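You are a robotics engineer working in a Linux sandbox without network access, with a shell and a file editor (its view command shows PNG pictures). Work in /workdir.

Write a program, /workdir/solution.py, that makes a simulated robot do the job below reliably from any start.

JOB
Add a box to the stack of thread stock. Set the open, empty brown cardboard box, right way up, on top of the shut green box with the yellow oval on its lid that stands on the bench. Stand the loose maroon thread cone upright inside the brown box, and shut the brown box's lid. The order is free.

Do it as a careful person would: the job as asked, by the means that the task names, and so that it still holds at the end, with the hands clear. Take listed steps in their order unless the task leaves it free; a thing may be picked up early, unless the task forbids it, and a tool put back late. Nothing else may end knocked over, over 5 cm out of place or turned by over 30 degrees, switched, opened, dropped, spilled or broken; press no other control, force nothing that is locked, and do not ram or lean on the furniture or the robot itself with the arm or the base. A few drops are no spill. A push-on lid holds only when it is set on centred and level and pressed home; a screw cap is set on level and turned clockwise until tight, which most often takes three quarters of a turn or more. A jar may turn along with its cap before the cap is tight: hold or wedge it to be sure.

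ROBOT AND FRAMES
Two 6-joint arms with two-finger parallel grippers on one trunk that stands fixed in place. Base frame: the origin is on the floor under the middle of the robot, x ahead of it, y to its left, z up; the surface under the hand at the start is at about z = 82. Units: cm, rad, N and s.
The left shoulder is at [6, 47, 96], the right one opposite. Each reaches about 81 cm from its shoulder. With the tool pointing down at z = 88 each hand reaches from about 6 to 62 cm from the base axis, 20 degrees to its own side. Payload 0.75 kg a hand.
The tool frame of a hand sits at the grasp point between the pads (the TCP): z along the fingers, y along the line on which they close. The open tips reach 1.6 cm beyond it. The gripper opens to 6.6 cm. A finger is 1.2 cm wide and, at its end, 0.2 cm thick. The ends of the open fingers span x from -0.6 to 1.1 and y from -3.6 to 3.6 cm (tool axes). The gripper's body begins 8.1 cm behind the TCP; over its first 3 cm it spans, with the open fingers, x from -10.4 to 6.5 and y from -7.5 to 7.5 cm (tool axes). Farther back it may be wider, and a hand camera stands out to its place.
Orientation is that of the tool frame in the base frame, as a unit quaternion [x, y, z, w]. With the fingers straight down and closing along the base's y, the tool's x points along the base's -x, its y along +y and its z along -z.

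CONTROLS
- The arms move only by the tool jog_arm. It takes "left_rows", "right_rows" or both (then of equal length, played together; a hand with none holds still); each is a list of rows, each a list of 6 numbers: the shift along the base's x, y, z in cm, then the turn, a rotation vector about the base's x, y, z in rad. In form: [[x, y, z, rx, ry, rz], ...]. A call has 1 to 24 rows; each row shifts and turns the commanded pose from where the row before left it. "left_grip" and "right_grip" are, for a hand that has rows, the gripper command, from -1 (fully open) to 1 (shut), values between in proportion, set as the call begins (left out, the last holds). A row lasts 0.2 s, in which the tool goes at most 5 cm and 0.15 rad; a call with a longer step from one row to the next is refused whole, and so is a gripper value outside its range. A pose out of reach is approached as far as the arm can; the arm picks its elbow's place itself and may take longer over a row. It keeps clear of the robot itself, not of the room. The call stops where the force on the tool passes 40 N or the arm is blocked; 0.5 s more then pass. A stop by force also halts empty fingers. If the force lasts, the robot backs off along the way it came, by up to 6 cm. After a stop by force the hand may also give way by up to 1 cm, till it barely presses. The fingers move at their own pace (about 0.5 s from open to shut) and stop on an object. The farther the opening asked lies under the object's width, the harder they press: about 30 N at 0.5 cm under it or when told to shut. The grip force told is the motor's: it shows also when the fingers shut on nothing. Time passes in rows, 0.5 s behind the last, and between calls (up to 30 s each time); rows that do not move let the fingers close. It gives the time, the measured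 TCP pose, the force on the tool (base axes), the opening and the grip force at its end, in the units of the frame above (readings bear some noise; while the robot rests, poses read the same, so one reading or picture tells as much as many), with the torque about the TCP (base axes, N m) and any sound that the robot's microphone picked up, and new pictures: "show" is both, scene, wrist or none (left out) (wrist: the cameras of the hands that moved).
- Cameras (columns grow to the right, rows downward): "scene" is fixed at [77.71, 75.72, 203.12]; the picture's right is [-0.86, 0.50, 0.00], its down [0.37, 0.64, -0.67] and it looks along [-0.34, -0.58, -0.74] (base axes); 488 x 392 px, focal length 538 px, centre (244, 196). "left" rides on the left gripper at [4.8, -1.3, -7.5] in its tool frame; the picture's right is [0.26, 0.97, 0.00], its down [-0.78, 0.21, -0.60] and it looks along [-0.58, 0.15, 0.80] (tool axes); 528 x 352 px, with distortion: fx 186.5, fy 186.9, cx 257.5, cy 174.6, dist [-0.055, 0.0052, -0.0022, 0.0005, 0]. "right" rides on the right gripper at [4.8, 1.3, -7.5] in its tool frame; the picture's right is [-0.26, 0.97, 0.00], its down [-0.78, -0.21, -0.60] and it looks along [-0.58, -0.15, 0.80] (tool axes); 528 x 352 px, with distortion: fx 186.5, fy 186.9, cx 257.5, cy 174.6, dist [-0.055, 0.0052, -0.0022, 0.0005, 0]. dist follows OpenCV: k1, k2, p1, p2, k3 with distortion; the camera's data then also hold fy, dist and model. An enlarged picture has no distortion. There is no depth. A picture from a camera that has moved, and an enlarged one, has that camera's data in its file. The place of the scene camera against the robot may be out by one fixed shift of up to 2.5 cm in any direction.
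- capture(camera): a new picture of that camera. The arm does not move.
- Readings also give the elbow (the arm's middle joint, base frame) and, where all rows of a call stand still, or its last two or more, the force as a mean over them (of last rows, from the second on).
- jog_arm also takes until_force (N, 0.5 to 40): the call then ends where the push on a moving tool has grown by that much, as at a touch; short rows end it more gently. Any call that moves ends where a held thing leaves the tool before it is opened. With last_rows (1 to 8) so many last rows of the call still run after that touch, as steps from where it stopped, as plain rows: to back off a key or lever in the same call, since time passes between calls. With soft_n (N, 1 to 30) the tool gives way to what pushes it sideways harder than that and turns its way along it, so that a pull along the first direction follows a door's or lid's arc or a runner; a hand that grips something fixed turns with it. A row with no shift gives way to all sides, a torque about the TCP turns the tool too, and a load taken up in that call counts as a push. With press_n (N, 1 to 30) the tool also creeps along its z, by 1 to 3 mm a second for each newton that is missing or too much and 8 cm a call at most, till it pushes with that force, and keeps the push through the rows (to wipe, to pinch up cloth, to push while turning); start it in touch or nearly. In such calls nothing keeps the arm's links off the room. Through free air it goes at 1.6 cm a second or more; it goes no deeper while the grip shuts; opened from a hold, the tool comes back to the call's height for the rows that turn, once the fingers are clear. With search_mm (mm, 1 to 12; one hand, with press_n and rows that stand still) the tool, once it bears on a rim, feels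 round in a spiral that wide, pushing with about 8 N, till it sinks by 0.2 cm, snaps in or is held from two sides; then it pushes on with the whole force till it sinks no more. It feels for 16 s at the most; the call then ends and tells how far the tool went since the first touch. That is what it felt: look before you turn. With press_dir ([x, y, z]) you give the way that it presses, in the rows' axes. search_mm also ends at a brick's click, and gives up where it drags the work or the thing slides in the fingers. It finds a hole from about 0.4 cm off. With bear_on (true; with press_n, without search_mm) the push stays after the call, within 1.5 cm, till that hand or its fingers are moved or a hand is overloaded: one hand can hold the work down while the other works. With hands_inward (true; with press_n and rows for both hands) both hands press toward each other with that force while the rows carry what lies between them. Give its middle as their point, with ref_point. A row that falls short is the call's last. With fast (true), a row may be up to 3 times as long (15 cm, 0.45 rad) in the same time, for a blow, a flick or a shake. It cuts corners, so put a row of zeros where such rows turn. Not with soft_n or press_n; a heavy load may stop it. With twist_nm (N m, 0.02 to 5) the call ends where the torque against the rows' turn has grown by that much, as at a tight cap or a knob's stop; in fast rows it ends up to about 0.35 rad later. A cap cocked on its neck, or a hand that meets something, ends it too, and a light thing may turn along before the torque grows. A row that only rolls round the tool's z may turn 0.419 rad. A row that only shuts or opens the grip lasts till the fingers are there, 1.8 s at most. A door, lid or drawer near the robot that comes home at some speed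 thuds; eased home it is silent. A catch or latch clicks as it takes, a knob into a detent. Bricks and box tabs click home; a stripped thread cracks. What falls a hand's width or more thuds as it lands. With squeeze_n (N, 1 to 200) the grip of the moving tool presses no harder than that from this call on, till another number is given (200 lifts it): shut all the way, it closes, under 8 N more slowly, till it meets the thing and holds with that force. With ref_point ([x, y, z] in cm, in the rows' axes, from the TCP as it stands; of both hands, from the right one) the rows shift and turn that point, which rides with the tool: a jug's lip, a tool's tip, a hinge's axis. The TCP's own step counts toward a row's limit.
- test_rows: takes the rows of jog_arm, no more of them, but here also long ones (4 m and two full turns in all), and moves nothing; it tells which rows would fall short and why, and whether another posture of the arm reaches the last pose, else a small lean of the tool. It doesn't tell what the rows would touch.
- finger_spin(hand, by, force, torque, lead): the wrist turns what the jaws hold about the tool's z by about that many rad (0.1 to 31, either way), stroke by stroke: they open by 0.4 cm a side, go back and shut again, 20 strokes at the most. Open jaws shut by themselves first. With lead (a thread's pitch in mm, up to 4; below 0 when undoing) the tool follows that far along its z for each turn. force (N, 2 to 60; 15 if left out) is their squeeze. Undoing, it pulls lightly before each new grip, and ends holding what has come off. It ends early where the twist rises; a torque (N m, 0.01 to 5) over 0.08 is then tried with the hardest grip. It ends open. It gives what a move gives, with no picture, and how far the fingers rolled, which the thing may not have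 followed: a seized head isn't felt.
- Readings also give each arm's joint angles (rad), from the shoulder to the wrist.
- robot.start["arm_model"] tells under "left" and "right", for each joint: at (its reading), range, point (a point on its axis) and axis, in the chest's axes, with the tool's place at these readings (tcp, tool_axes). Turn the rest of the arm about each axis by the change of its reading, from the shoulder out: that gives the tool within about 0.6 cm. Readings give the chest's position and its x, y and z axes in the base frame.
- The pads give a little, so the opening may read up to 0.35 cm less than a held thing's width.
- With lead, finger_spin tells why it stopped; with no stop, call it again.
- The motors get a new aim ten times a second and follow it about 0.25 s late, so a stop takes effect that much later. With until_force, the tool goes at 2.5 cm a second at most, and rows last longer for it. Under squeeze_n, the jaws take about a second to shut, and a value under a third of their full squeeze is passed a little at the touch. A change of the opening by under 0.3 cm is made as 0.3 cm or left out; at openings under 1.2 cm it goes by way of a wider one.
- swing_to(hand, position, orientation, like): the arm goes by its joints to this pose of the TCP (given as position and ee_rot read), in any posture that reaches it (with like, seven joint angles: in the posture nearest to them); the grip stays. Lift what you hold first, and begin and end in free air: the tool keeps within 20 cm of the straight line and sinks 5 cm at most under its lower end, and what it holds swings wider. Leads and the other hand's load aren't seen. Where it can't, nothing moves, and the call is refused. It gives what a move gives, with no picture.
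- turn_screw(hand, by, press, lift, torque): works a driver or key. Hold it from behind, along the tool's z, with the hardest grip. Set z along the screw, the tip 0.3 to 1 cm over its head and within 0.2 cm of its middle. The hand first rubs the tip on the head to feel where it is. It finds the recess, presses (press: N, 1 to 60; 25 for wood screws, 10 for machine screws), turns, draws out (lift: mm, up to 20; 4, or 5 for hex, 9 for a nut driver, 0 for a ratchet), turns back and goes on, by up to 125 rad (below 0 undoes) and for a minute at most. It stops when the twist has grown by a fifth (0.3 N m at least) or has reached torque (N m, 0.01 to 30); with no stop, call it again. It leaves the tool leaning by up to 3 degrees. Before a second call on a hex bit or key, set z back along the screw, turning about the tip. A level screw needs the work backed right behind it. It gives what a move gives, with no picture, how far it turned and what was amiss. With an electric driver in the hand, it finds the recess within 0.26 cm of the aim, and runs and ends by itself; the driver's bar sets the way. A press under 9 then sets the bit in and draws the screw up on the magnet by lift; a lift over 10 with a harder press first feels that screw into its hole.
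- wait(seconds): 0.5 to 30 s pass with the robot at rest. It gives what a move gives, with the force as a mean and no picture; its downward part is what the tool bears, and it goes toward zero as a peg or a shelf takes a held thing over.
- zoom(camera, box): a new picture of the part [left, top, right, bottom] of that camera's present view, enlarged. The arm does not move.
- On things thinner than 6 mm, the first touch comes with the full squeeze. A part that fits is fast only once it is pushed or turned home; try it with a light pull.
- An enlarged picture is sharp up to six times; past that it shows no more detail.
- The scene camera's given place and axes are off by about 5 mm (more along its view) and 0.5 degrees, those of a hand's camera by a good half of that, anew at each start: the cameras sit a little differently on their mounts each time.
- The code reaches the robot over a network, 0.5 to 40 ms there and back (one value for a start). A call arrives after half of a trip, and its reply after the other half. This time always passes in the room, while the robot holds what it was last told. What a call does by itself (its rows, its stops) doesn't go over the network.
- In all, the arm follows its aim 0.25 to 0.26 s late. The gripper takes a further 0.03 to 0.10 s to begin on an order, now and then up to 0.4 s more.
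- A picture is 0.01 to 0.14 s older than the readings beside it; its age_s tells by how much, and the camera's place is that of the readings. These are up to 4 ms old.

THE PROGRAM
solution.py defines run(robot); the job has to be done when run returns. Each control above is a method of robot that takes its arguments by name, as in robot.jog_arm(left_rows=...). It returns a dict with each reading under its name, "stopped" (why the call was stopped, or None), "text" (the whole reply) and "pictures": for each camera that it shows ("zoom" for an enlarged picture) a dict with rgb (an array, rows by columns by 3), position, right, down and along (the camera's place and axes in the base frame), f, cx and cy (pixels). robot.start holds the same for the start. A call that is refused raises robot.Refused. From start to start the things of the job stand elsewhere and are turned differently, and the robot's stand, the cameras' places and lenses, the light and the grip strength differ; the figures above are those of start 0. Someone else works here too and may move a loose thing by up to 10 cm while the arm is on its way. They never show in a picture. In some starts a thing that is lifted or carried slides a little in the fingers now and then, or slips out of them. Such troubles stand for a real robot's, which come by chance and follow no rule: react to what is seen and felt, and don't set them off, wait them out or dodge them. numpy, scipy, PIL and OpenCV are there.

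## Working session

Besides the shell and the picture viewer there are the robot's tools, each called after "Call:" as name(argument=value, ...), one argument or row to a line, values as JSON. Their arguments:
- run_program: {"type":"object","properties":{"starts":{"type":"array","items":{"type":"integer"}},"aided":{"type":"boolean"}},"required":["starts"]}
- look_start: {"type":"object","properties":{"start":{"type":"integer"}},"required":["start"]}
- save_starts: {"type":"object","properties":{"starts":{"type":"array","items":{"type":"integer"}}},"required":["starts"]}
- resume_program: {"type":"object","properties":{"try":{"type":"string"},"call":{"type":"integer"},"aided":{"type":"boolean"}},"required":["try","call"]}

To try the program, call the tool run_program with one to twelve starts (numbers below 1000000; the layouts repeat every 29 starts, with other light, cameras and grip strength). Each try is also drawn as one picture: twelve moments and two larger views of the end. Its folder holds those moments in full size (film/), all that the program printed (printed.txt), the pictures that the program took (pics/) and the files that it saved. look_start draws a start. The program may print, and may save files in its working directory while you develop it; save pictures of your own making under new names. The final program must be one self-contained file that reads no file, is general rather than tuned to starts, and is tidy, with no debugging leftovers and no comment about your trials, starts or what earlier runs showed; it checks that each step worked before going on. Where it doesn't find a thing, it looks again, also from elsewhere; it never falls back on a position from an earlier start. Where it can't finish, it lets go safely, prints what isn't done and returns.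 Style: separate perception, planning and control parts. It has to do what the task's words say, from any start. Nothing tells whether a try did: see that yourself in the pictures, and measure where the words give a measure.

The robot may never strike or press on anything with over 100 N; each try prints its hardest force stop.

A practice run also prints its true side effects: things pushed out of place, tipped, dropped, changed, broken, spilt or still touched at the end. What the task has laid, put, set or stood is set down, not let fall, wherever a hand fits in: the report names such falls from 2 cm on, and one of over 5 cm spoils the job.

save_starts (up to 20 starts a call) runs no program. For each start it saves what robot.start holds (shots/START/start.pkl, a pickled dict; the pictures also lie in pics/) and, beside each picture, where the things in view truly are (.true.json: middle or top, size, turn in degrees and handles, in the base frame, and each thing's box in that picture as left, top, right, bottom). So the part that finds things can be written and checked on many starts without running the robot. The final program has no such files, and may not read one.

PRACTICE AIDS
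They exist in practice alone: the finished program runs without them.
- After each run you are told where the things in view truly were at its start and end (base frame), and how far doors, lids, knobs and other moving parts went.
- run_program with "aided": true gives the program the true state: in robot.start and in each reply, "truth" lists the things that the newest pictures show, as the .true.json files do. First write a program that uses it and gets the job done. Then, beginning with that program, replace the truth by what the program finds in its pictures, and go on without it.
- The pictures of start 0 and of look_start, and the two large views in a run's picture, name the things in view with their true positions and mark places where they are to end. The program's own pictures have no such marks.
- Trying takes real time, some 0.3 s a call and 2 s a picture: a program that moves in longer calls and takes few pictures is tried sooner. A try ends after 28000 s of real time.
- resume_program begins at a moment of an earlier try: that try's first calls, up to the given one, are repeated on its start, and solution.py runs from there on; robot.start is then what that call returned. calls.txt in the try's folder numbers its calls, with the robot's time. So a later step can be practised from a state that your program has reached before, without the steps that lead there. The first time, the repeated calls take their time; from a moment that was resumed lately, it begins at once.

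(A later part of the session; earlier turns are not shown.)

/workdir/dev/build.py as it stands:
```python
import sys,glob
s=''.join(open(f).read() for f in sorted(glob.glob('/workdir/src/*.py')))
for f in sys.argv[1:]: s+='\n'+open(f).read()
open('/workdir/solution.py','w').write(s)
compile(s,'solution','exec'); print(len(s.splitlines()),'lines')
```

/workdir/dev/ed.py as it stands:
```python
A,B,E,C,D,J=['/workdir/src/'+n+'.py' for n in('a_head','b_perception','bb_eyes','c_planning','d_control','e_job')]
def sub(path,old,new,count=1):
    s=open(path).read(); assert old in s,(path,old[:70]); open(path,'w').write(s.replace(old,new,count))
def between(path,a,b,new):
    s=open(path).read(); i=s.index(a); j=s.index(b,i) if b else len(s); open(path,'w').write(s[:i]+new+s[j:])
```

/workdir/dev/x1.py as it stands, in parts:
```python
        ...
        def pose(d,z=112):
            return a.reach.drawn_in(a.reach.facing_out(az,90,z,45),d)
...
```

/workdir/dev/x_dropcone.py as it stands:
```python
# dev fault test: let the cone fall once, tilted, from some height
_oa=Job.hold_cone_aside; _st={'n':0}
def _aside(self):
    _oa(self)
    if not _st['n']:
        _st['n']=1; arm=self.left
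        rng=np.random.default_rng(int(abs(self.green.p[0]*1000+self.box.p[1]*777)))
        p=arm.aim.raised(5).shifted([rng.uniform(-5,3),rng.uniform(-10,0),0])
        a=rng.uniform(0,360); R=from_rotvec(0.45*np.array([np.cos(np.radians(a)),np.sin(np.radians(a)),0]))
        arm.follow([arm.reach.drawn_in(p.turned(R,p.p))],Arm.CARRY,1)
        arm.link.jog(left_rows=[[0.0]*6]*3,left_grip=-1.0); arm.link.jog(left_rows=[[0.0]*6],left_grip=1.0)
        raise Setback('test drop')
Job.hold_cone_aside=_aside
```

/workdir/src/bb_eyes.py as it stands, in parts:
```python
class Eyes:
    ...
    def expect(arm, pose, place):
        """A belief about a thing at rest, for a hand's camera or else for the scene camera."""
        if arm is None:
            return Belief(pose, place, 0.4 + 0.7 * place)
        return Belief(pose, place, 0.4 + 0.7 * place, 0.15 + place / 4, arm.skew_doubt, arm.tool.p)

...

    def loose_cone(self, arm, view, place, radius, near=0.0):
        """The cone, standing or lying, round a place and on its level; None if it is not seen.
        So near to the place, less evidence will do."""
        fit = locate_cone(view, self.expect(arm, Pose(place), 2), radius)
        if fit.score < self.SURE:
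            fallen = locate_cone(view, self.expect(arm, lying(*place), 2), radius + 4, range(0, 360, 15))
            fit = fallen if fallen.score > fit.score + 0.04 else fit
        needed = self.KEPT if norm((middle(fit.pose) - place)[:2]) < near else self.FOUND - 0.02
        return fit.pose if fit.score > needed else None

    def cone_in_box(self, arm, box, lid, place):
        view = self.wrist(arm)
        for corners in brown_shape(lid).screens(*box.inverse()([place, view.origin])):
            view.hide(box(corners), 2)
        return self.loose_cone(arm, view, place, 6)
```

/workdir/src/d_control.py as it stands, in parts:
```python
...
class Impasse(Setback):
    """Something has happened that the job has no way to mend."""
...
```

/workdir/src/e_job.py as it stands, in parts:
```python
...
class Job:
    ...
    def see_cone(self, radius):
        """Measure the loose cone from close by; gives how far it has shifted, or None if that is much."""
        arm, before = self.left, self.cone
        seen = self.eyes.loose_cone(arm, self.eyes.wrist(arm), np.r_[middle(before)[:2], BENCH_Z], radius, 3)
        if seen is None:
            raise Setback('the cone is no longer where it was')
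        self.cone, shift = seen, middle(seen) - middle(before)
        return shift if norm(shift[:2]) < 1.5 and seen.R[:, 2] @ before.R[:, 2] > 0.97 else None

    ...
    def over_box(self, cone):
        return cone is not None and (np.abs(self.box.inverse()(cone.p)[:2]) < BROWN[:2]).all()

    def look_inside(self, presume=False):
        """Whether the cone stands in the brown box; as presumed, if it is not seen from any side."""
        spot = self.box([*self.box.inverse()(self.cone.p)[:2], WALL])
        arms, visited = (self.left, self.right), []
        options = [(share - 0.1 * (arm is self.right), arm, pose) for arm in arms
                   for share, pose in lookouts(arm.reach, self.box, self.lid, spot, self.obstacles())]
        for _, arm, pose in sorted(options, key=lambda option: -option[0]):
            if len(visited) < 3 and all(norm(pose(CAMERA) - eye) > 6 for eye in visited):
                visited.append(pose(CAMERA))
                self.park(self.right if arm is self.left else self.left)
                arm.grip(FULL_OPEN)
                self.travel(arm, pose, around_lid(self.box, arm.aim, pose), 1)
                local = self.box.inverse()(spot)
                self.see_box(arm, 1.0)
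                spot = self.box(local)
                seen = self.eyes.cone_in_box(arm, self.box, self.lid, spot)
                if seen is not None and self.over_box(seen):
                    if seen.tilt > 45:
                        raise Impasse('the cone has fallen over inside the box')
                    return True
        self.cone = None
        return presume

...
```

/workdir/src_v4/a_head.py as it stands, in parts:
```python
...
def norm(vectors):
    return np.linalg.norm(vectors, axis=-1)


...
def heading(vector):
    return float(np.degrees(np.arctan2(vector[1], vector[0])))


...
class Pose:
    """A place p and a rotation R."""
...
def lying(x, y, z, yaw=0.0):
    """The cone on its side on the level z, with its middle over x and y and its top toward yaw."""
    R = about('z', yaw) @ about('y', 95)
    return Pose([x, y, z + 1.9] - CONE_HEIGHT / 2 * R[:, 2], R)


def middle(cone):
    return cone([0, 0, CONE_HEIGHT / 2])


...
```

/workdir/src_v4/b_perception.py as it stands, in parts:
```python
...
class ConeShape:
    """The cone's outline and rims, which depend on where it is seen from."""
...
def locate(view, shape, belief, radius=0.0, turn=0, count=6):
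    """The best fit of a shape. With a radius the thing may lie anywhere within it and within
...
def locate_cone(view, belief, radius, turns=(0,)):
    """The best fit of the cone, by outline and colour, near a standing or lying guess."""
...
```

```bash
cd /workdir; for s in 58 55; do echo "=== $s"; awk '/recover/{f=1} /take_box/{f=0} f' runs/027_start$s/trace.txt | grep -v "grip right" | sed -E 's/B\/G\[[^]]*\] y-?[0-9]+ t[0-9]+ //g; s/  +/ /g' | cut -c1-135; done
```

```text
=== 58
 35 recover C/B[ 61.1 -19.2 -2.9] t95 L110 maxtilt 0
 36 grip left -1.00 -> 6.6
 41 take_cone C/B[ 61.1 -19.2 -2.9] t95 L110 maxtilt 0
 42 grip left -1.00 -> 6.6
 45 fit12 C wrist 0.18/77 s0 t1.3 d[-5.3 3.9 -0.2] err[-0.4 -0.1 2.3] y0 t*95 
 45 fit13 C wrist 0.44/74 s1 t94.9 d[ 2.3 1.7 -0.5] err[ 0.3 1. -0.5] y0 t*95 
 48 fit14 C wrist 0.35/74 s1 t2.4 d[ 0.1 -0.6 -0.5] err[0.5 0.6 2. ] y0 t*95 
 48 fit15 C wrist 0.49/74 s1 t94.1 d[ 7. -3.3 -0.8] err[-0. 0.9 -0.7] y0 t*95 
 51 fit16 C wrist 0.33/74 s1 t2.1 d[ 0.1 -0.4 -0.1] err[0. 0.6 2.3] y0 t*95 
 51 fit17 C wrist 0.45/74 s1 t94.5 d[ 7.1 -3.3 -0.7] err[-0.2 0.8 -0.7] y0 t*95 
 56 fit18 C wrist 0.36/71 s4 t4.0 d[ 0.1 -0.7 -1. ] err[0.2 0.2 1.4] y0 t*95 
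 56 fit19 C wrist 0.39/74 s1 t94.5 d[ 7. -3.2 -0.5] err[-0.5 0.8 -0.4] y0 t*95 
 56 SETBACK the cone is not between the fingers
 56 recover C/B[ 61.1 -19.2 -2.9] t95 L110 maxtilt 0
 57 grip left -1.00 -> 6.6
 64 take_cone C/B[ 61.1 -19.2 -2.9] t95 L110 maxtilt 0
 65 grip left -1.00 -> 6.6
 68 fit20 C wrist 0.25/77 s0 t0.8 d[-1.1 0.6 0.1] err[-1.2 0.6 2.5] y0 t*95 
 68 fit21 C wrist 0.48/74 s0 t94.8 d[ 7.3 -2.3 -0.3] err[-0.1 1. -0.3] y0 t*95 
 71 fit22 C wrist 0.34/74 s1 t2.0 d[ 0.3 -0.3 -0.6] err[0.4 0.6 1.8] y0 t*95 
 71 fit23 C wrist 0.50/74 s1 t93.6 d[ 7.4 -3.2 -0.9] err[-0. 1. -0.8] y0 t*95 
 74 fit24 C wrist 0.34/74 s1 t2.1 d[ 0.1 -0.5 -0.2] err[0. 0.6 2.2] y0 t*95 
 74 fit25 C wrist 0.45/74 s1 t94.5 d[ 7.1 -3.4 -0.8] err[-0.2 0.7 -0.7] y0 t*95 
 79 fit26 C wrist 0.23/63 s0 t0.1 d[-0.4 -0. 0.3] err[-0.6 0.7 2.8] y0 t*95 
 79 fit27 C wrist 0.40/74 s0 t94.4 d[ 7. -3.1 -0.5] err[-0.5 0.8 -0.4] y0 t*95 
 82 fit28 C wrist 0.32/52 s1 t2.3 d[-1.3 0.9 -0.1] err[-1.7 1.5 2.4] y0 t*95 
 82 fit29 C wrist 0.35/74 s1 t95.4 d[ 7.4 -3.3 -0.6] err[-0.4 0.6 -0.6] y0 t*95 
 82 SETBACK the cone is not between the fingers
 82 recover C/B[ 61.1 -19.2 -2.9] t95 L110 maxtilt 0
 83 grip left -1.00 -> 6.6
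 90 take_cone C/B[ 61.1 -19.2 -2.9] t95 L110 maxtilt 0
 91 grip left -1.00 -> 6.6
 94 fit30 C wrist 0.17/77 s0 t0.7 d[ 0.3 -1.1 0.2] err[-1.6 0.5 2.6] y0 t*95 
 94 fit31 C wrist 0.46/74 s1 t94.2 d[ 9.1 -3.9 -0.6] err[ 0.1 1. -0.5] y0 t*95 
 97 fit32 C wrist 0.34/74 s1 t2.4 d[ 0.1 -0.3 -0.6] err[0.4 0.7 1.8] y0 t*95 
 97 fit33 C wrist 0.48/74 s1 t93.7 d[ 7.1 -3.2 -0.9] err[-0. 1. -0.8] y0 t*95 
100 fit34 C wrist 0.34/74 s1 t2.7 d[ 0.2 -0.6 -0.2] err[0.1 0.6 2.3] y0 t*95 
100 fit35 C wrist 0.46/74 s1 t94.5 d[ 7.2 -3.4 -0.7] err[-0.2 0.7 -0.7] y0 t*95 
105 fit36 C wrist 0.35/71 s4 t3.9 d[ 0. -0.7 -1. ] err[0.1 0.2 1.5] y0 t*95 
105 fit37 C wrist 0.40/74 s2 t94.7 d[ 6.8 -3.1 -0.9] err[-0.6 0.8 -0.9] y0 t*95 
108 fit38 C wrist 0.27/48 s0 t1.8 d[-1.2 0.8 -0.1] err[-1.7 1.5 2.3] y0 t*95 
108 fit39 C wrist 0.37/74 s1 t95.5 d[ 7.6 -3.5 -0.6] err[-0.4 0.4 -0.6] y0 t*95 
110 fit40 C wrist 0.37/52 s1 t3.2 d[-1.5 1.2 -0.1] err[-1.7 1.5 2.4] y0 t*95 
110 fit41 C wrist 0.34/74 s1 t94.4 d[ 6.9 -2.6 -0.6] err[-0.8 1. -0.6] y0 t*95 
110 SETBACK the cone is not between the fingers
110 recover C/B[ 61.1 -19.2 -2.9] t95 L110 maxtilt 0
111 grip left -1.00 -> 6.6
118 take_cone C/B[ 61.1 -19.2 -2.9] t95 L110 maxtilt 0
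119 grip left -1.00 -> 6.6
122 fit42 C wrist 0.20/77 s0 t1.3 d[ 2.2 -0.8 0. ] err[0.3 0.7 2.5] y0 t*95 
122 fit43 C wrist 0.48/74 s0 t94.3 d[ 9.1 -4. -0.6] err[ 0. 0.9 -0.5] y0 t*95 
125 fit44 C wrist 0.37/74 s2 t3.2 d[ 0.1 -0.3 -0.7] err[0.4 0.6 1.7] y0 t*95 
125 fit45 C wrist 0.47/74 s1 t94.0 d[ 7.2 -3.1 -0.8] err[-0. 0.9 -0.7] y0 t*95 
128 fit46 C wrist 0.31/74 s1 t1.3 d[ 0.5 -0.8 -0.5] err[0.6 0.2 2. ] y0 t*95 
128 fit47 C wrist 0.45/74 s1 t94.5 d[ 7.2 -3.3 -0.7] err[-0.2 0.7 -0.7] y0 t*95 
133 fit48 C wrist 0.24/68 s2 t3.8 d[ 0. -0.1 -0.2] err[0.1 0.7 2.3] y0 t*95 
133 fit49 C wrist 0.40/74 s1 t94.4 d[ 7. -3.2 -0.4] err[-0.4 0.7 -0.4] y0 t*95 
136 fit50 C wrist 0.30/51 s1 t2.5 d[-1.4 0.9 -0.1] err[-1.7 1.5 2.4] y0 t*95 
136 fit51 C wrist 0.37/74 s1 t95.5 d[ 7.4 -3.4 -0.6] err[-0.4 0.5 -0.6] y0 t*95 
137 grip left 1.00 -> 3.86 | C/B[ 61.1 -19.2 -2.9] t95 L110 => C/B[ 61. -19.3 -2.8] t96 L110
139 check_cone tip [ 0.1 -0.2 4.3] W3.86 lean 60
139 stand_cone C/B[ 61.2 -19.1 -0.2] t95 L110 maxtilt 0
143 check_cone tip [ 0.1 -0.2 4.3] W3.86 lean 60
156 set_down True at -0.4 stretch 35.8 lean 61
158 grip left -1.00 -> 6.6 | C/B[ 58.6 -19. -0.4] t1 L110 => C/B[ 58.6 -19. -0.4] t0 L110
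165 creep drift 1.6 [-0.1 -0.2 1.6]
165 take_cone C/B[ 58.6 -19. -0.4] t0 L110 maxtilt 0
166 grip left -1.00 -> 6.6
169 fit52 C wrist 0.64/77 s1 t1.7 d[ 0.8 0.1 -0.2] err[ 0.4 0.6 -0.3] y0 t*0 
171 fit53 C wrist 0.68/74 s0 t1.5 d[ 0.1 -0.2 -0.2] err[ 0.4 0.3 -0.3] y0 t*0 
174 fit54 C wrist 0.67/74 s0 t1.6 d[ 0.1 -0.1 -0.1] err[ 0.4 0.1 -0.2] y0 t*0 
179 fit55 C wrist 0.65/74 s0 t1.7 d[ 0.1 -0.1 0. ] err[ 0.5 -0.1 -0. ] y0 t*0 
182 fit56 C wrist 0.60/74 s0 t1.6 d[ 0.1 0.1 -0.1] err[ 0.5 -0.1 -0.2] y0 t*0 
184 fit57 C wrist 0.61/74 s0 t1.4 d[ 0. 0.1 -0.1] err[ 0.5 -0.1 -0.1] y0 t*0 
185 grip left 1.00 -> 3.84
187 check_cone tip [ 0.1 -0.1 4.4] W3.84 lean 16
187 check_cone tip [ 0.1 -0.1 4.4] W3.84 lean 16
188 fit58 G scene 0.72/217 s0 t0.3 d[-0. -0. 0.] err[-0.4 -0.3 0. ] y-0 t*0 
189 fit59 B scene 0.52/205 s0 t0.1 d[-0. -0. 0.] err[-0.5 -1.1 0.1] y-0 t*0 
189 refresh lid 110 off [35. 3.7 0. ] yaw 24
=== 55
 37 recover C/B[-30.3 -37.6 -2.9] t95 L110 maxtilt 0
 38 grip left -1.00 -> 6.55
 41 creep drift 2.1 [-0.2 -0.3 2.1]
 44 take_cone C/B[-30.3 -37.6 -2.9] t95 L110 maxtilt 0
 45 grip left -1.00 -> 6.55
 48 fit15 C wrist 0.05/77 s0 t1.2 d[-2.1 -3.2 0.1] err[0.6 3.1 2.6] y0 t*95 
 48 fit16 C wrist 0.54/74 s1 t93.4 d[-0.3 -9.1 -0.9] err[ 0. 1. -0.8] y0 t*95 
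 50 fit17 C wrist 0.29/74 s2 t3.1 d[-0.6 -0.5 -0.5] err[-0.4 0.4 2. ] y0 t*95 
 50 fit18 C wrist 0.42/74 s1 t97.0 d[ 5.1 2.9 -0.3] err[-0.8 -0.1 -0.4] y0 t*95 
 53 fit19 C wrist 0.12/74 s2 t1.9 d[ 4.1 5.1 -0.9] err[3.4 5. 1.6] y0 t*95 
 53 fit20 C wrist 0.62/74 s0 t95.3 d[6.8 4.7 0.3] err[0.4 0.5 0.3] y0 t*95 
 58 fit21 C wrist 0.14/74 s6 t1.3 d[ 0.2 0.7 -1.6] err[0.6 1.3 0.9] y0 t*95 
 58 fit22 C wrist 0.56/74 s0 t95.7 d[5.5 4. 0.3] err[0.3 0.4 0.2] y0 t*95 
 61 fit23 C wrist 0.06/74 s1 t0.3 d[-0.3 -0.2 -0.4] err[0. 0.1 2. ] y0 t*95 
 61 fit24 C wrist 0.28/54 s1 t94.5 d[5.5 5.8 0.3] err[2.1 1.9 0.3] y0 t*95 
 61 SETBACK the cone is no longer where it was
 61 recover C/B[-30.3 -37.6 -2.9] t95 L110 maxtilt 0
 62 grip left -1.00 -> 6.55
 65 creep drift 2.3 [ 0.1 -0.3 2.3]
 68 take_cone C/B[-30.3 -37.6 -2.9] t95 L110 maxtilt 0
 69 grip left -1.00 -> 6.55
 71 fit25 C wrist 0.01/77 s0 t1.5 d[-2.1 -1. 0.2] err[-0.6 3.6 2.7] y0 t*95 
 71 fit26 C wrist 0.52/74 s1 t93.2 d[ 1. -7.3 -0.7] err[ 0.1 1.2 -0.6] y0 t*95 
 73 fit27 C wrist 0.31/74 s1 t2.0 d[-0.8 -0.7 -0.5] err[-0.5 0.4 1.9] y0 t*95 
 73 fit28 C wrist 0.42/74 s0 t95.9 d[ 5.1 2.9 -0.1] err[-0.7 0. -0.1] y0 t*95 
 77 fit29 C wrist 0.30/74 s0 t0.4 d[ 2.2 3.4 -0.2] err[1.5 3.5 2.2] y0 t*95 
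 77 fit30 C wrist 0.60/74 s0 t95.1 d[6.8 4.6 0.3] err[0.4 0.5 0.3] y0 t*95 
 82 fit31 C wrist 0.14/74 s5 t2.1 d[-0. 0.6 -1.4] err[0.4 1.2 1.1] y0 t*95 
 82 fit32 C wrist 0.40/74 s2 t92.4 d[5.8 4.7 0.3] err[0.5 1. 0.5] y0 t*95 
 86 fit33 C wrist 0.05/74 s0 t0.6 d[1. 2.5 0.1] err[1.4 3.6 2.6] y0 t*95 
 86 fit34 C wrist 0.18/48 s1 t93.8 d[5.6 7.5 0.2] err[2.9 4.4 0.3] y0 t*95 
 86 SETBACK the cone is no longer where it was
 86 recover C/B[-30.3 -37.6 -2.9] t95 L110 maxtilt 0
 87 grip left -1.00 -> 6.55
 90 creep drift 2.1 [ 0.4 -0.5 2.1]
 93 take_cone C/B[-30.3 -37.6 -2.9] t95 L110 maxtilt 0
 94 grip left -1.00 -> 6.55
 96 fit35 C wrist 0.01/77 s0 t1.8 d[-2.3 -1.7 0.3] err[-0.5 3.6 2.8] y0 t*95 
 96 fit36 C wrist 0.51/74 s1 t94.2 d[ 1.1 -8.2 -0.5] err[-0.1 1.1 -0.5] y0 t*95 
 98 fit37 C wrist 0.33/74 s1 t0.6 d[-0.5 -0.7 -0.6] err[-0.6 0.3 1.8] y0 t*95 
 98 fit38 C wrist 0.43/74 s1 t97.0 d[ 5.2 2.7 -0.2] err[-0.9 -0.2 -0.4] y0 t*95 
101 fit39 C wrist 0.27/71 s1 t0.9 d[ 1.1 -1. 0.8] err[ 0.1 -1.2 3.2] y0 t*95 
101 fit40 C wrist 0.60/74 s0 t94.9 d[6.9 5.1 0. ] err[0.4 0.7 0. ] y0 t*95 
103 fit41 C wrist 0.23/74 s0 t0.9 d[ 0.6 2.2 -0.4] err[1.1 3. 2.1] y0 t*95 
103 fit42 C wrist 0.59/74 s0 t95.8 d[5.6 4.1 0.2] err[0.4 0.7 0.1] y0 t*95 
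108 fit43 C wrist 0.05/74 s0 t0.5 d[ 1.4 3.9 -0.2] err[1.8 4.6 2.3] y0 t*95 
108 fit44 C wrist 0.44/74 s0 t96.1 d[5.4 3.8 0.4] err[0.3 0.3 0.3] y0 t*95 
111 fit45 C wrist 0.03/74 s0 t0.3 d[1.2 3.8 0.1] err[1.5 4.1 2.5] y0 t*95 
111 fit46 C wrist 0.45/73 s0 t96.3 d[5.6 4.1 0.4] err[0.3 0.3 0.3] y0 t*95 
112 grip left 1.00 -> 3.85 | C/B[-30.3 -37.6 -2.9] t95 L110 => C/B[-30.2 -37.7 -2.9] t95 L110
114 check_cone tip [-0.5 -0. 4.3] W3.85 lean 51
114 stand_cone C/B[-30.2 -37.8 -0.2] t95 L110 maxtilt 0
119 check_cone tip [-0.5 -0. 4.3] W3.85 lean 51
132 set_down True at -0.5 stretch 45.3 lean 52
134 grip left -1.00 -> 6.6 | C/B[-34.7 -40.2 -0.4] t2 L110 => C/B[-34.9 -40.2 -0.4] t0 L110
141 creep drift 2.3 [-0.1 0.2 2.3]
141 take_cone C/B[-34.9 -40.2 -0.4] t0 L110 maxtilt 0
142 grip left -1.00 -> 6.6
146 fit47 C wrist 0.60/77 s1 t2.4 d[ 0.6 1.3 -0. ] err[ 0.1 0.9 -0.1] y0 t*0 
149 fit48 C wrist 0.61/74 s1 t1.9 d[ 0.2 -0.5 -0.1] err[ 0.1 0.4 -0.1] y0 t*0 
151 fit49 C wrist 0.61/74 s0 t1.5 d[ 0.2 -0.1 -0.2] err[ 0.2 0.3 -0.3] y0 t*0 
156 fit50 C wrist 0.57/74 s0 t0.9 d[ 0.2 -0.1 -0.4] err[ 0.4 0.1 -0.4] y0 t*0 
156 fit51 C wrist 0.40/74 s0 t94.3 d[10.4 -0.8 -0.2] err[ 1.9 0.1 -2.7] y0 t*0 
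159 fit52 C wrist 0.59/74 s0 t0.6 d[-0. 0.1 -0.3] err[ 0.4 0.1 -0.4] y0 t*0 
159 fit53 C wrist 0.41/74 s0 t94.8 d[10. -0.4 0.2] err[ 1.8 0.2 -2.3] y0 t*0 
160 grip left 1.00 -> 3.8 | C/B[-34.9 -40.2 -0.4] t0 L110 => C/B[-35.2 -40.3 -0.4] t1 L110
162 creep drift 1.7 [-0. -0.1 1.7]
162 check_cone tip [0.3 0.1 4.6] W3.80 lean 25
162 check_cone tip [0.3 0.1 4.6] W3.80 lean 25
163 fit54 G scene 0.67/249 s0 t0.2 d[0. 0. 0.] err[0.2 1. 0. ] y0 t*0 
164 fit55 B scene 0.60/233 s0 t0.2 d[ 0. 0. -0.] err[0.3 0.9 0. ] y-0 t*0 
164 refresh lid 110 off [23.2 6.9 0. ] yaw -39
```

```bash
cd /workdir/dev; cat > e74.py <<'E'
from ed import *
between(E,"    def loose_cone(self","    def cone_in_box",'''    def loose_cone(self, arm, view, place, radius, known=None):
        """The cone, standing or lying, round a place and on its level; None if it is not seen.
        For a pose in which it is known to have been, less evidence will do."""
        def credit(fit):
            same = (known is not None and norm(middle(fit.pose) - middle(known)) < 3
                    and fit.pose.R[:, 2] @ known.R[:, 2] > 0.9)
            return fit.score + 0.1 * same - 0.04 * (fit.pose.tilt > 45)

        fits = [locate_cone(view, self.expect(arm, Pose(place), 2), radius)]
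        if fits[0].score < self.SURE:
            fits.append(locate_cone(view, self.expect(arm, lying(*place), 2), radius + 4, range(0, 360, 15)))
            if known is not None and known.tilt > 45:
                fits.append(locate(view, ConeShape(), self.expect(arm, lying(*place, heading(known.R[:, 2])), 1)))
        fit = max(fits, key=credit)
        return fit.pose if credit(fit) > self.FOUND - 0.04 else None

''')
sub(J,"BENCH_Z], radius, 3)","BENCH_Z], radius, before)")
E
python e74.py; cd ..; python dev/build.py dev/x_dropcone.py dev/trace.py; grep -h "C wrist" runs/02[134]_start*/trace.txt | awk '{split($5,a,"/"); t=substr($7,2)+0; if (t<45) print a[1]}' | sort -n | awk '{a[NR]=$1} END{print NR; for(i=1;i<=40;i++) printf "%s ",a[i]}'; grep -h -B1 -A1 "C wrist 0.[0-3]" runs/02[134]_start*/trace.txt | grep "C wrist" | awk '{t=substr($7,2)+0; if (t<45) print}' | cut -c1-110 | head -30
```

```text
2011 lines
242
0.00 0.00 0.00 0.00 0.00 0.00 0.44 0.47 0.48 0.49 0.50 0.50 0.50 0.50 0.51 0.51 0.51 0.52 0.52 0.52 0.52 0.53 0.53 0.53 0.53 0.54 0.54 0.54 0.54 0.54 0.55 0.55 0.55 0.55 0.55 0.55 0.55 0.55 0.56 0.56  11   fit06 C wrist 0.00/0 s0 t0.0 d[0. 0. 0.] err[14.4  8.1 -0.1] y0 t*0 
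 13   fit08 C wrist 0.57/77 s4 t4.6 d[-17.7  -5.9   0.3] err[-3.   2.3  0.2] y0 t*0 
 15   fit07 C wrist 0.70/74 s0 t0.4 d[-0.3 -0.4 -0.1] err[ 0.1 -0.1 -0.2] y0 t*0 
 18   fit08 C wrist 0.00/0 s0 t0.0 d[0. 0. 0.] err[ 8.1 -6.2 -0.1] y0 t*0 
 42   fit14 C wrist 0.56/74 s0 t1.0 d[-0.1  0.1  0.2] err[ 0.2 -0.3  0.1] y0 t*0 
 44   fit16 C wrist 0.57/74 s2 t3.5 d[ 0.5 -0.2  0.2] err[ 0.5 -0.5  0.1] y0 t*0 
 46   fit18 C wrist 0.57/74 s0 t1.3 d[-0.2  0.3  0.2] err[ 0.2 -0.3  0.1] y0 t*0 
 48   fit20 C wrist 0.58/74 s0 t1.0 d[0.1 0.  0.2] err[ 0.2 -0.3  0.1] y0 t*0 
168   fit29 C wrist 0.60/58 s0 t0.1 d[-0.2  0.1  0.2] err[-0.1 -1.   0.1] y0 t*0 
 24   fit10 C wrist 0.58/74 s0 t1.6 d[ 0.1  0.  -0. ] err[ 0.3 -0.1 -0.1] y0 t*0 
 13   fit08 C wrist 0.60/74 s2 t2.9 d[ 0.6 -1.6 -0.4] err[ 1.1  0.2 -0.5] y0 t*0 
 16   fit10 C wrist 0.62/74 s1 t2.6 d[-0.2  0.2 -0.1] err[ 0.7  0.4 -0.2] y0 t*0 
 21   fit11 C wrist 0.60/74 s1 t2.6 d[ 0.1  0.1 -0.1] err[ 0.6  0.4 -0.1] y0 t*0 
 24   fit13 C wrist 0.55/74 s1 t2.5 d[ 0.1  0.1 -0.1] err[ 0.6  0.4 -0.1] y0 t*0 
 12   fit06 C wrist 0.00/0 s0 t0.0 d[0. 0. 0.] err[14.2  5.7 -0.1] y0 t*0 
 15   fit08 C wrist 0.70/77 s2 t1.4 d[-14.6  -5.8  -0.5] err[-0.3 -0.1 -0.5] y0 t*0 
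 11   fit06 C wrist 0.44/46 s0 t1.0 d[-13.4  -7.   -0.1] err[ 0.9  1.7 -0.2] y0 t*0 
 14   fit08 C wrist 0.71/77 s1 t2.1 d[ 0.3 -0.8 -0.3] err[ 1.1  0.8 -0.3] y0 t*0 
156   fit30 C wrist 0.50/74 s1 t0.6 d[ 1.7  0.6 -0.3] err[ 2.3 -0.2  0.1] y0 t*0 
 13   fit08 C wrist 0.64/77 s0 t1.3 d[ 0.2 -0.7 -0.2] err[ 0.4  0.1 -0.3] y0 t*0 
 16   fit09 C wrist 0.00/0 s0 t0.0 d[0. 0. 0.] err[ 8.  -5.6 -0.1] y0 t*0 
 39   fit15 C wrist 0.60/74 s0 t1.5 d[ 0.1  0.  -0.1] err[ 0.3 -0.1 -0.1] y0 t*0 
178   fit31 C wrist 0.57/70 s2 t0.6 d[ 1.8  0.5 -0.8] err[ 3.   1.1 -1. ] y0 t*0 
 21   fit10 C wrist 0.58/74 s0 t0.8 d[ 0.  -0.3  0.1] err[ 0.2 -0.4  0. ] y0 t*0 
 24   fit12 C wrist 0.57/74 s0 t1.2 d[ 0.  -0.   0.1] err[ 0.2 -0.5  0. ] y0 t*0 
 26   fit14 C wrist 0.57/74 s0 t0.8 d[-0.   0.1  0.1] err[ 0.2 -0.5  0.1] y0 t*0 
126   fit30 C wrist 0.50/60 s0 t0.1 d[-0.2  0.5 -0.2] err[ 0.  -0.3 -0.4] y0 t*0 
 23   fit11 C wrist 0.55/74 s0 t0.3 d[-0.4  0.2  0.2] err[-0.  -0.4  0.2] y0 t*0 
 28   fit13 C wrist 0.56/74 s0 t0.5 d[ 0.  -0.3  0.1] err[-0.  -0.6  0.1] y0 t*0 
 31   fit15 C wrist 0.56/74 s0 t0.4 d[ 0.1 -0.1  0.1] err[ 0.  -0.8  0. ] y0 t*0 
```

```bash
cd /workdir/dev; cat > e75.py <<'E'
from ed import *
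sub(J,"        arms, visited = (self.left, self.right), []\n","        arms, visited, fallen = (self.left, self.right), [], False\n")
sub(J,'''                if seen is not None and self.over_box(seen):
                    if seen.tilt > 45:
                        raise Impasse('the cone has fallen over inside the box')
                    return True
        self.cone = None
''','''                if self.over_box(seen):
                    if seen.tilt < 45:
                        return True
                    fallen = True
        if fallen:
            raise Impasse('the cone has fallen over inside the box')
        self.cone = None
''')
E
python e75.py; cd ..; python dev/build.py dev/x_dropcone.py dev/trace.py
```

```text
2013 lines
```

Call:
run_program(
  starts=[55,58,63,64,65,66],
  aided=true,
)

```text
start 55: the program ran to its end; ended at 349 s after 292 calls; force stops 0; side effects: none; picture: runs/028_start55/film.png
truly, at the start (base frame, cm): old empty box middle [56.8, -23.1, 86.8], turned -129.0 degrees; top of the Tajuleem box of red thread top [50.0, 0.0, 93.8], turned -90.0 degrees; thread cone middle [35.9, 17.3, 86.4], turned -84.0 degrees; heap box top [56.8, -23.1, 82.3], turned -129.0 degrees; lid middle [61.9, -16.8, 98.0], turned to 110.0 degrees (shut 0.0, open 130.0); thread cone middle [40.0, -2.4, 87.7], turned -53.0 degrees; lid middle [50.0, -0.6, 93.6], turned to -0.0 degrees (shut 0.0, open 130.0); thread cone middle [40.0, 2.7, 87.7], turned -90.0 degrees; Tajuleem box of red thread middle [50.0, 0.0, 87.7], turned -90.0 degrees
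truly, at the end (base frame, cm): old empty box middle [49.7, 1.0, 98.6], turned -90.0 degrees; top of the Tajuleem box of red thread top [50.0, 0.1, 93.8], turned -90.0 degrees; thread cone middle [49.0, -1.1, 98.5], turned 177.0 degrees; heap box top [49.7, 1.0, 94.1], turned -90.0 degrees; lid middle [49.7, 0.4, 103.6], turned to -0.0 degrees (shut 0.0, open 130.0); index card middle [60.5, 48.5, 82.1], turned -90.0 degrees; rubber stamp middle [61.0, 33.0, 85.9], turned -90.0 degrees
truly, parts that move: lid turns from 0 (shut) to 130 (open) degrees: 110 at the start, 110 to 110 on the way, 110 at the end; lid turns from 0 (shut) to 130 (open) degrees: -0 at the start, -0 to -0 on the way, -0 at the end; lid turns from 0 (shut) to 130 (open) degrees: 110 at the start, -0 to 114.6 on the way, -0 at the end; sample drawer slides from 0 (shut) to 320 (open) mm: 0 at the start, 0 to 0 on the way, 0 at the end; shop scale tare button slides from 0 (shut) to 2 (open) mm: -0 at the start, -0 to -0 on the way, -0 at the end; lid turns from 0 (shut) to 130 (open) degrees: 110 at the start, 110 to 110 on the way, 110 at the end; lid turns from 0 (shut) to 130 (open) degrees: 110 at the start, 110 to 110 on the way, 110 at the end; lid turns from 0 (shut) to 130 (open) degrees: 110 at the start, 110 to 110 on the way, 110 at the end
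Setback: test drop
Done.

start 58: the program ran to its end; ended at 345 s after 289 calls; force stops 0; side effects: none; picture: runs/028_start58/film.png
truly, at the start (base frame, cm): old empty box middle [48.6, -29.2, 86.8], turned 114.0 degrees; top of the Tajuleem box of red thread top [45.0, 5.0, 93.8], turned -90.0 degrees; thread cone middle [37.8, 23.2, 86.4], turned 59.0 degrees; heap box top [48.6, -29.2, 82.3], turned 114.0 degrees; lid middle [52.0, -36.6, 98.0], turned to 110.0 degrees (shut 0.0, open 130.0); rubber stamp middle [56.0, 38.0, 85.9], turned -90.0 degrees; index card middle [55.5, 53.5, 82.1], turned -90.0 degrees; fresh shade label middle [64.5, 53.5, 82.2], turned -90.0 degrees; label backing card middle [64.5, 53.5, 82.1], turned -180.0 degrees; nail brush middle [57.0, 69.0, 83.7], turned -90.0 degrees; thread cone middle [64.0, 27.0, 87.4], turned 20.0 degrees; shop scale tare button middle [69.6, 61.0, 88.4], slid to -0.0 (shut 0.0, open 0.2); ink pad middle [71.0, 41.0, 82.8], turned -90.0 degrees; lid middle [45.0, 4.4, 93.6], turned to -0.0 degrees (shut 0.0, open 130.0)
truly, at the end (base frame, cm): old empty box middle [45.1, 5.6, 98.6], turned -90.0 degrees; thread cone middle [42.9, 3.8, 98.5], turned -51.0 degrees; lid middle [45.1, 5.1, 103.6], turned to -0.0 degrees (shut 0.0, open 130.0); rubber stamp middle [56.0, 38.0, 85.9], turned -90.0 degrees; index card middle [55.5, 53.5, 82.1], turned -90.0 degrees; stationery drawer middle [44.6, -43.0, 70.2], slid to 0.0 (shut 0.0, open 32.0); nail brush middle [57.0, 69.0, 83.7], turned -90.0 degrees
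truly, parts that move: lid turns from 0 (shut) to 130 (open) degrees: 110 at the start, 110 to 110 on the way, 110 at the end; shop scale tare button slides from 0 (shut) to 2 (open) mm: -0 at the start, -0 to -0 on the way, -0 at the end; lid turns from 0 (shut) to 130 (open) degrees: -0 at the start, -0 to -0 on the way, -0 at the end; lid turns from 0 (shut) to 130 (open) degrees: 110 at the start, -0 to 110.2 on the way, -0 at the end; stationery drawer slides from 0 (shut) to 320 (open) mm: 0 at the start, 0 to 0 on the way, 0 at the end; sample drawer slides from 0 (shut) to 320 (open) mm: 0 at the start, 0 to 0 on the way, 0 at the end; supplies drawer slides from 0 (shut) to 320 (open) mm: 0 at the start, 0 to 0 on the way, 0 at the end; lid turns from 0 (shut) to 130 (open) degrees: 110 at the start, 110 to 110 on the way, 110 at the end
Setback: test drop
Done.

start 63: the program ran to its end; ended at 417 s after 344 calls; force stops 0; side effects: none; picture: runs/028_start63/film.png
truly, at the start (base frame, cm): old empty box middle [50.8, -16.5, 86.8], turned 134.0 degrees; top of the Tajuleem box of red thread top [45.0, 10.0, 93.8], turned -90.0 degrees; thread cone middle [51.8, 23.0, 86.4], turned -29.0 degrees; heap box top [50.8, -16.5, 82.3], turned 134.0 degrees; lid middle [56.4, -22.4, 98.0], turned to 110.0 degrees (shut 0.0, open 130.0); lid middle [45.0, 9.4, 93.6], turned to -0.0 degrees (shut 0.0, open 130.0); Tajuleem box of red thread middle [45.0, 10.0, 87.7], turned -90.0 degrees; rubber stamp middle [56.0, 43.0, 85.9], turned -90.0 degrees; index card middle [55.5, 58.5, 82.1], turned -90.0 degrees
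truly, at the end (base frame, cm): old empty box middle [46.3, 10.1, 98.6], turned -90.0 degrees; thread cone middle [43.0, 8.7, 98.5], turned 6.0 degrees; lid middle [46.3, 9.5, 103.6], turned to -0.0 degrees (shut 0.0, open 130.0)
truly, parts that move: lid turns from 0 (shut) to 130 (open) degrees: 110 at the start, 110 to 110 on the way, 110 at the end; lid turns from 0 (shut) to 130 (open) degrees: -0 at the start, -0 to -0 on the way, -0 at the end; sample drawer slides from 0 (shut) to 320 (open) mm: 0 at the start, 0 to 0 on the way, 0 at the end; lid turns from 0 (shut) to 130 (open) degrees: -0 at the start, -0 to -0 on the way, -0 at the end; lid turns from 0 (shut) to 130 (open) degrees: 110 at the start, -0 to 111.2 on the way, -0 at the end; stationery drawer slides from 0 (shut) to 320 (open) mm: 0 at the start, 0 to 0 on the way, 0 at the end; lid turns from 0 (shut) to 130 (open) degrees: 110.4 at the start, 110.4 to 110.4 on the way, 110.4 at the end; lid turns from 0 (shut) to 130 (open) degrees: 110.5 at the start, 110.5 to 110.5 on the way, 110.5 at the end
Setback: test drop
Setback: the cone is not to be seen
Done.

start 64: the program ran to its end; ended at 271 s after 197 calls; force stops 0; side effects: rack box cone tipped; rack box cone was dropped, not set down; thread cone was let fall 8 cm into its place; picture: runs/028_start64/film.png
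truly, at the start (base frame, cm): old empty box middle [61.6, -18.1, 86.8], turned 154.0 degrees; top of the Tajuleem box of red thread top [45.0, 5.0, 93.8], turned -90.0 degrees; thread cone middle [55.7, 15.6, 86.4], turned -116.0 degrees; lid middle [68.9, -21.6, 98.0], turned to 110.0 degrees (shut 0.0, open 130.0); lid middle [45.0, 4.4, 93.6], turned to -0.0 degrees (shut 0.0, open 130.0); Tajuleem box of red thread middle [45.0, 5.0, 87.7], turned -90.0 degrees; rubber stamp middle [56.0, 38.0, 85.9], turned -90.0 degrees; index card middle [55.5, 53.5, 82.1], turned -90.0 degrees
truly, at the end (base frame, cm): old empty box middle [61.6, -18.1, 86.8], turned 154.0 degrees; top of the Tajuleem box of red thread top [45.0, 5.0, 93.8], turned -90.0 degrees; thread cone middle [41.4, 28.3, 83.9], turned -155.0 degrees; lid middle [68.9, -21.6, 98.0], turned to 110.0 degrees (shut 0.0, open 130.0); stationery drawer middle [44.6, -43.0, 70.2], slid to 0.0 (shut 0.0, open 32.0)
truly, parts that move: lid turns from 0 (shut) to 130 (open) degrees: 110 at the start, 110 to 110 on the way, 110 at the end; lid turns from 0 (shut) to 130 (open) degrees: -0 at the start, -0 to -0 on the way, -0 at the end; supplies drawer slides from 0 (shut) to 320 (open) mm: 0 at the start, 0 to 0 on the way, 0 at the end; lid turns from 0 (shut) to 130 (open) degrees: 110 at the start, 110 to 110 on the way, 110 at the end; stationery drawer slides from 0 (shut) to 320 (open) mm: 0 at the start, 0 to 0 on the way, 0 at the end; sample drawer slides from 0 (shut) to 320 (open) mm: 0 at the start, 0 to 0 on the way, 0 at the end; lid turns from 0 (shut) to 130 (open) degrees: -0 at the start, -0 to -0 on the way, -0 at the end; shop scale tare button slides from 0 (shut) to 2 (open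) mm: -0 at the start, -0 to -0 on the way, -0 at the end
Setback: test drop
Setback: the cone is no longer where it was
Setback: the cone is no longer where it was
Setback: the cone is no longer where it was
Setback: the cone is no longer where it was
Not done: the brown box is not squarely on the green box; the cone does not stand in the brown box; the lid is not shut.

start 65: the program ran to its end; ended at 591 s after 527 calls; force stops 0; side effects: none; picture: runs/028_start65/film.png
truly, at the start (base frame, cm): old empty box middle [60.0, -23.8, 86.8], turned -127.0 degrees; top of the Tajuleem box of red thread top [50.0, 0.0, 93.8], turned -90.0 degrees; thread cone middle [39.9, 10.8, 86.4], turned 44.0 degrees; heap box top [60.0, -23.8, 82.3], turned -127.0 degrees; lid middle [64.9, -17.3, 98.0], turned to 110.0 degrees (shut 0.0, open 130.0); thread cone middle [40.0, 2.7, 87.7], turned -90.0 degrees; lid middle [50.0, -0.6, 93.6], turned to -0.0 degrees (shut 0.0, open 130.0); Tajuleem box of red thread middle [50.0, 0.0, 87.7], turned -90.0 degrees
truly, at the end (base frame, cm): old empty box middle [50.1, 0.0, 98.6], turned -93.0 degrees; thread cone middle [48.2, -2.0, 98.5], turned -21.0 degrees; lid middle [50.0, -0.6, 103.6], turned to -0.0 degrees (shut 0.0, open 130.0)
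truly, parts that move: lid turns from 0 (shut) to 130 (open) degrees: 110 at the start, 110 to 110 on the way, 110 at the end; lid turns from 0 (shut) to 130 (open) degrees: -0 at the start, -0 to -0 on the way, -0 at the end; lid turns from 0 (shut) to 130 (open) degrees: 110 at the start, -0 to 111.2 on the way, -0 at the end; stationery drawer slides from 0 (shut) to 320 (open) mm: 0 at the start, 0 to 0 on the way, 0 at the end; sample drawer slides from 0 (shut) to 320 (open) mm: 0 at the start, 0 to 0 on the way, 0 at the end; shop scale tare button slides from 0 (shut) to 2 (open) mm: -0 at the start, -0 to -0 on the way, -0 at the end; lid turns from 0 (shut) to 130 (open) degrees: 110 at the start, 110 to 110 on the way, 110 at the end; lid turns from 0 (shut) to 130 (open) degrees: 110 at the start, 110 to 110 on the way, 110 at the end
Setback: test drop
Done.

start 66: the program ran to its end; ended at 398 s after 354 calls; force stops 0; side effects: none; picture: runs/028_start66/film.png
truly, at the start (base frame, cm): old empty box middle [51.0, -26.9, 86.8], turned 125.0 degrees; top of the Tajuleem box of red thread top [45.0, 0.0, 93.8], turned -90.0 degrees; thread cone middle [35.1, 27.8, 86.4], turned 19.0 degrees; heap box top [51.0, -26.9, 82.3], turned 125.0 degrees; lid middle [55.7, -33.6, 98.0], turned to 110.0 degrees (shut 0.0, open 130.0); lid middle [45.0, -0.6, 93.6], turned to -0.0 degrees (shut 0.0, open 130.0); index card middle [55.5, 48.5, 82.1], turned -90.0 degrees; Tajuleem box of red thread middle [45.0, 0.0, 87.7], turned -90.0 degrees
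truly, at the end (base frame, cm): old empty box middle [44.7, -1.6, 98.6], turned -93.0 degrees; thread cone middle [44.1, -3.8, 98.5], turned 87.0 degrees; lid middle [44.6, -2.1, 103.6], turned to -0.0 degrees (shut 0.0, open 130.0); index card middle [55.5, 48.5, 82.1], turned -90.0 degrees; rubber stamp middle [56.0, 33.0, 85.9], turned -90.0 degrees; nail brush middle [57.0, 64.0, 83.7], turned -90.0 degrees; lid middle [45.0, -0.5, 93.6], turned to -0.0 degrees (shut 0.0, open 130.0)
truly, parts that move: lid turns from 0 (shut) to 130 (open) degrees: 110 at the start, 110 to 110 on the way, 110 at the end; lid turns from 0 (shut) to 130 (open) degrees: -0 at the start, -0 to -0 on the way, -0 at the end; supplies drawer slides from 0 (shut) to 320 (open) mm: 0 at the start, 0 to 0 on the way, 0 at the end; lid turns from 0 (shut) to 130 (open) degrees: 110 at the start, 110 to 110 on the way, 110 at the end; stationery drawer slides from 0 (shut) to 320 (open) mm: 0 at the start, 0 to 0 on the way, 0 at the end; sample drawer slides from 0 (shut) to 320 (open) mm: 0 at the start, 0 to 0 on the way, 0 at the end; lid turns from 0 (shut) to 130 (open) degrees: 110.3 at the start, 110.3 to 110.3 on the way, 110.3 at the end; lid turns from 0 (shut) to 130 (open) degrees: 110.3 at the start, 110.3 to 110.3 on the way, 110.3 at the end
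Setback: test drop
Done.
```

```bash
cd /workdir; ls; ls src dev; wc -l src/*; ls runs | tail -20
```

```text
dev
pics
runs
shots
solution.py
src
src_v1
src_v2
src_v3
src_v4
start0
tab.py
dev:
__pycache__
basic.py
build.py
e1.py
e2.py
e3.py
e4.py
e5.py
e6.py
e71.py
e72.py
e73.py
e74.py
e75.py
ed.py
fallback1.py
feas.py
feas2.py
feas3.py
fits.py
g1.py
marg.py
mont.py
proto.py
pv.py
sd.py
show.py
slide.py
st.py
sum.sh
t1.py
t10.py
t11.py
t12.py
t13.py
t14.py
t15.py
t16.py
t17.py
t18.py
t19.py
t2.py
t20.py
t21.py
t22.py
t23.py
t3.py
t4.py
t5.py
t6.py
t7.py
t8.py
t9.py
trace.py
x1.py
x2.py
x3.py
x4.py
x5.py
x_dropbox.py
x_dropcone.py

src:
a_head.py
b_perception.py
bb_eyes.py
c_planning.py
d_control.py
e_job.py
  142 src/a_head.py
  405 src/b_perception.py
  104 src/bb_eyes.py
  480 src/c_planning.py
  163 src/d_control.py
  576 src/e_job.py
 1870 total
024_start61
024_start62
025_start3
025_start45
025_start60
025_start61
026_start3
026_start51
026_start53
026_start58
027_start51
027_start53
027_start55
027_start58
028_start55
028_start58
028_start63
028_start64
028_start65
028_start66
```

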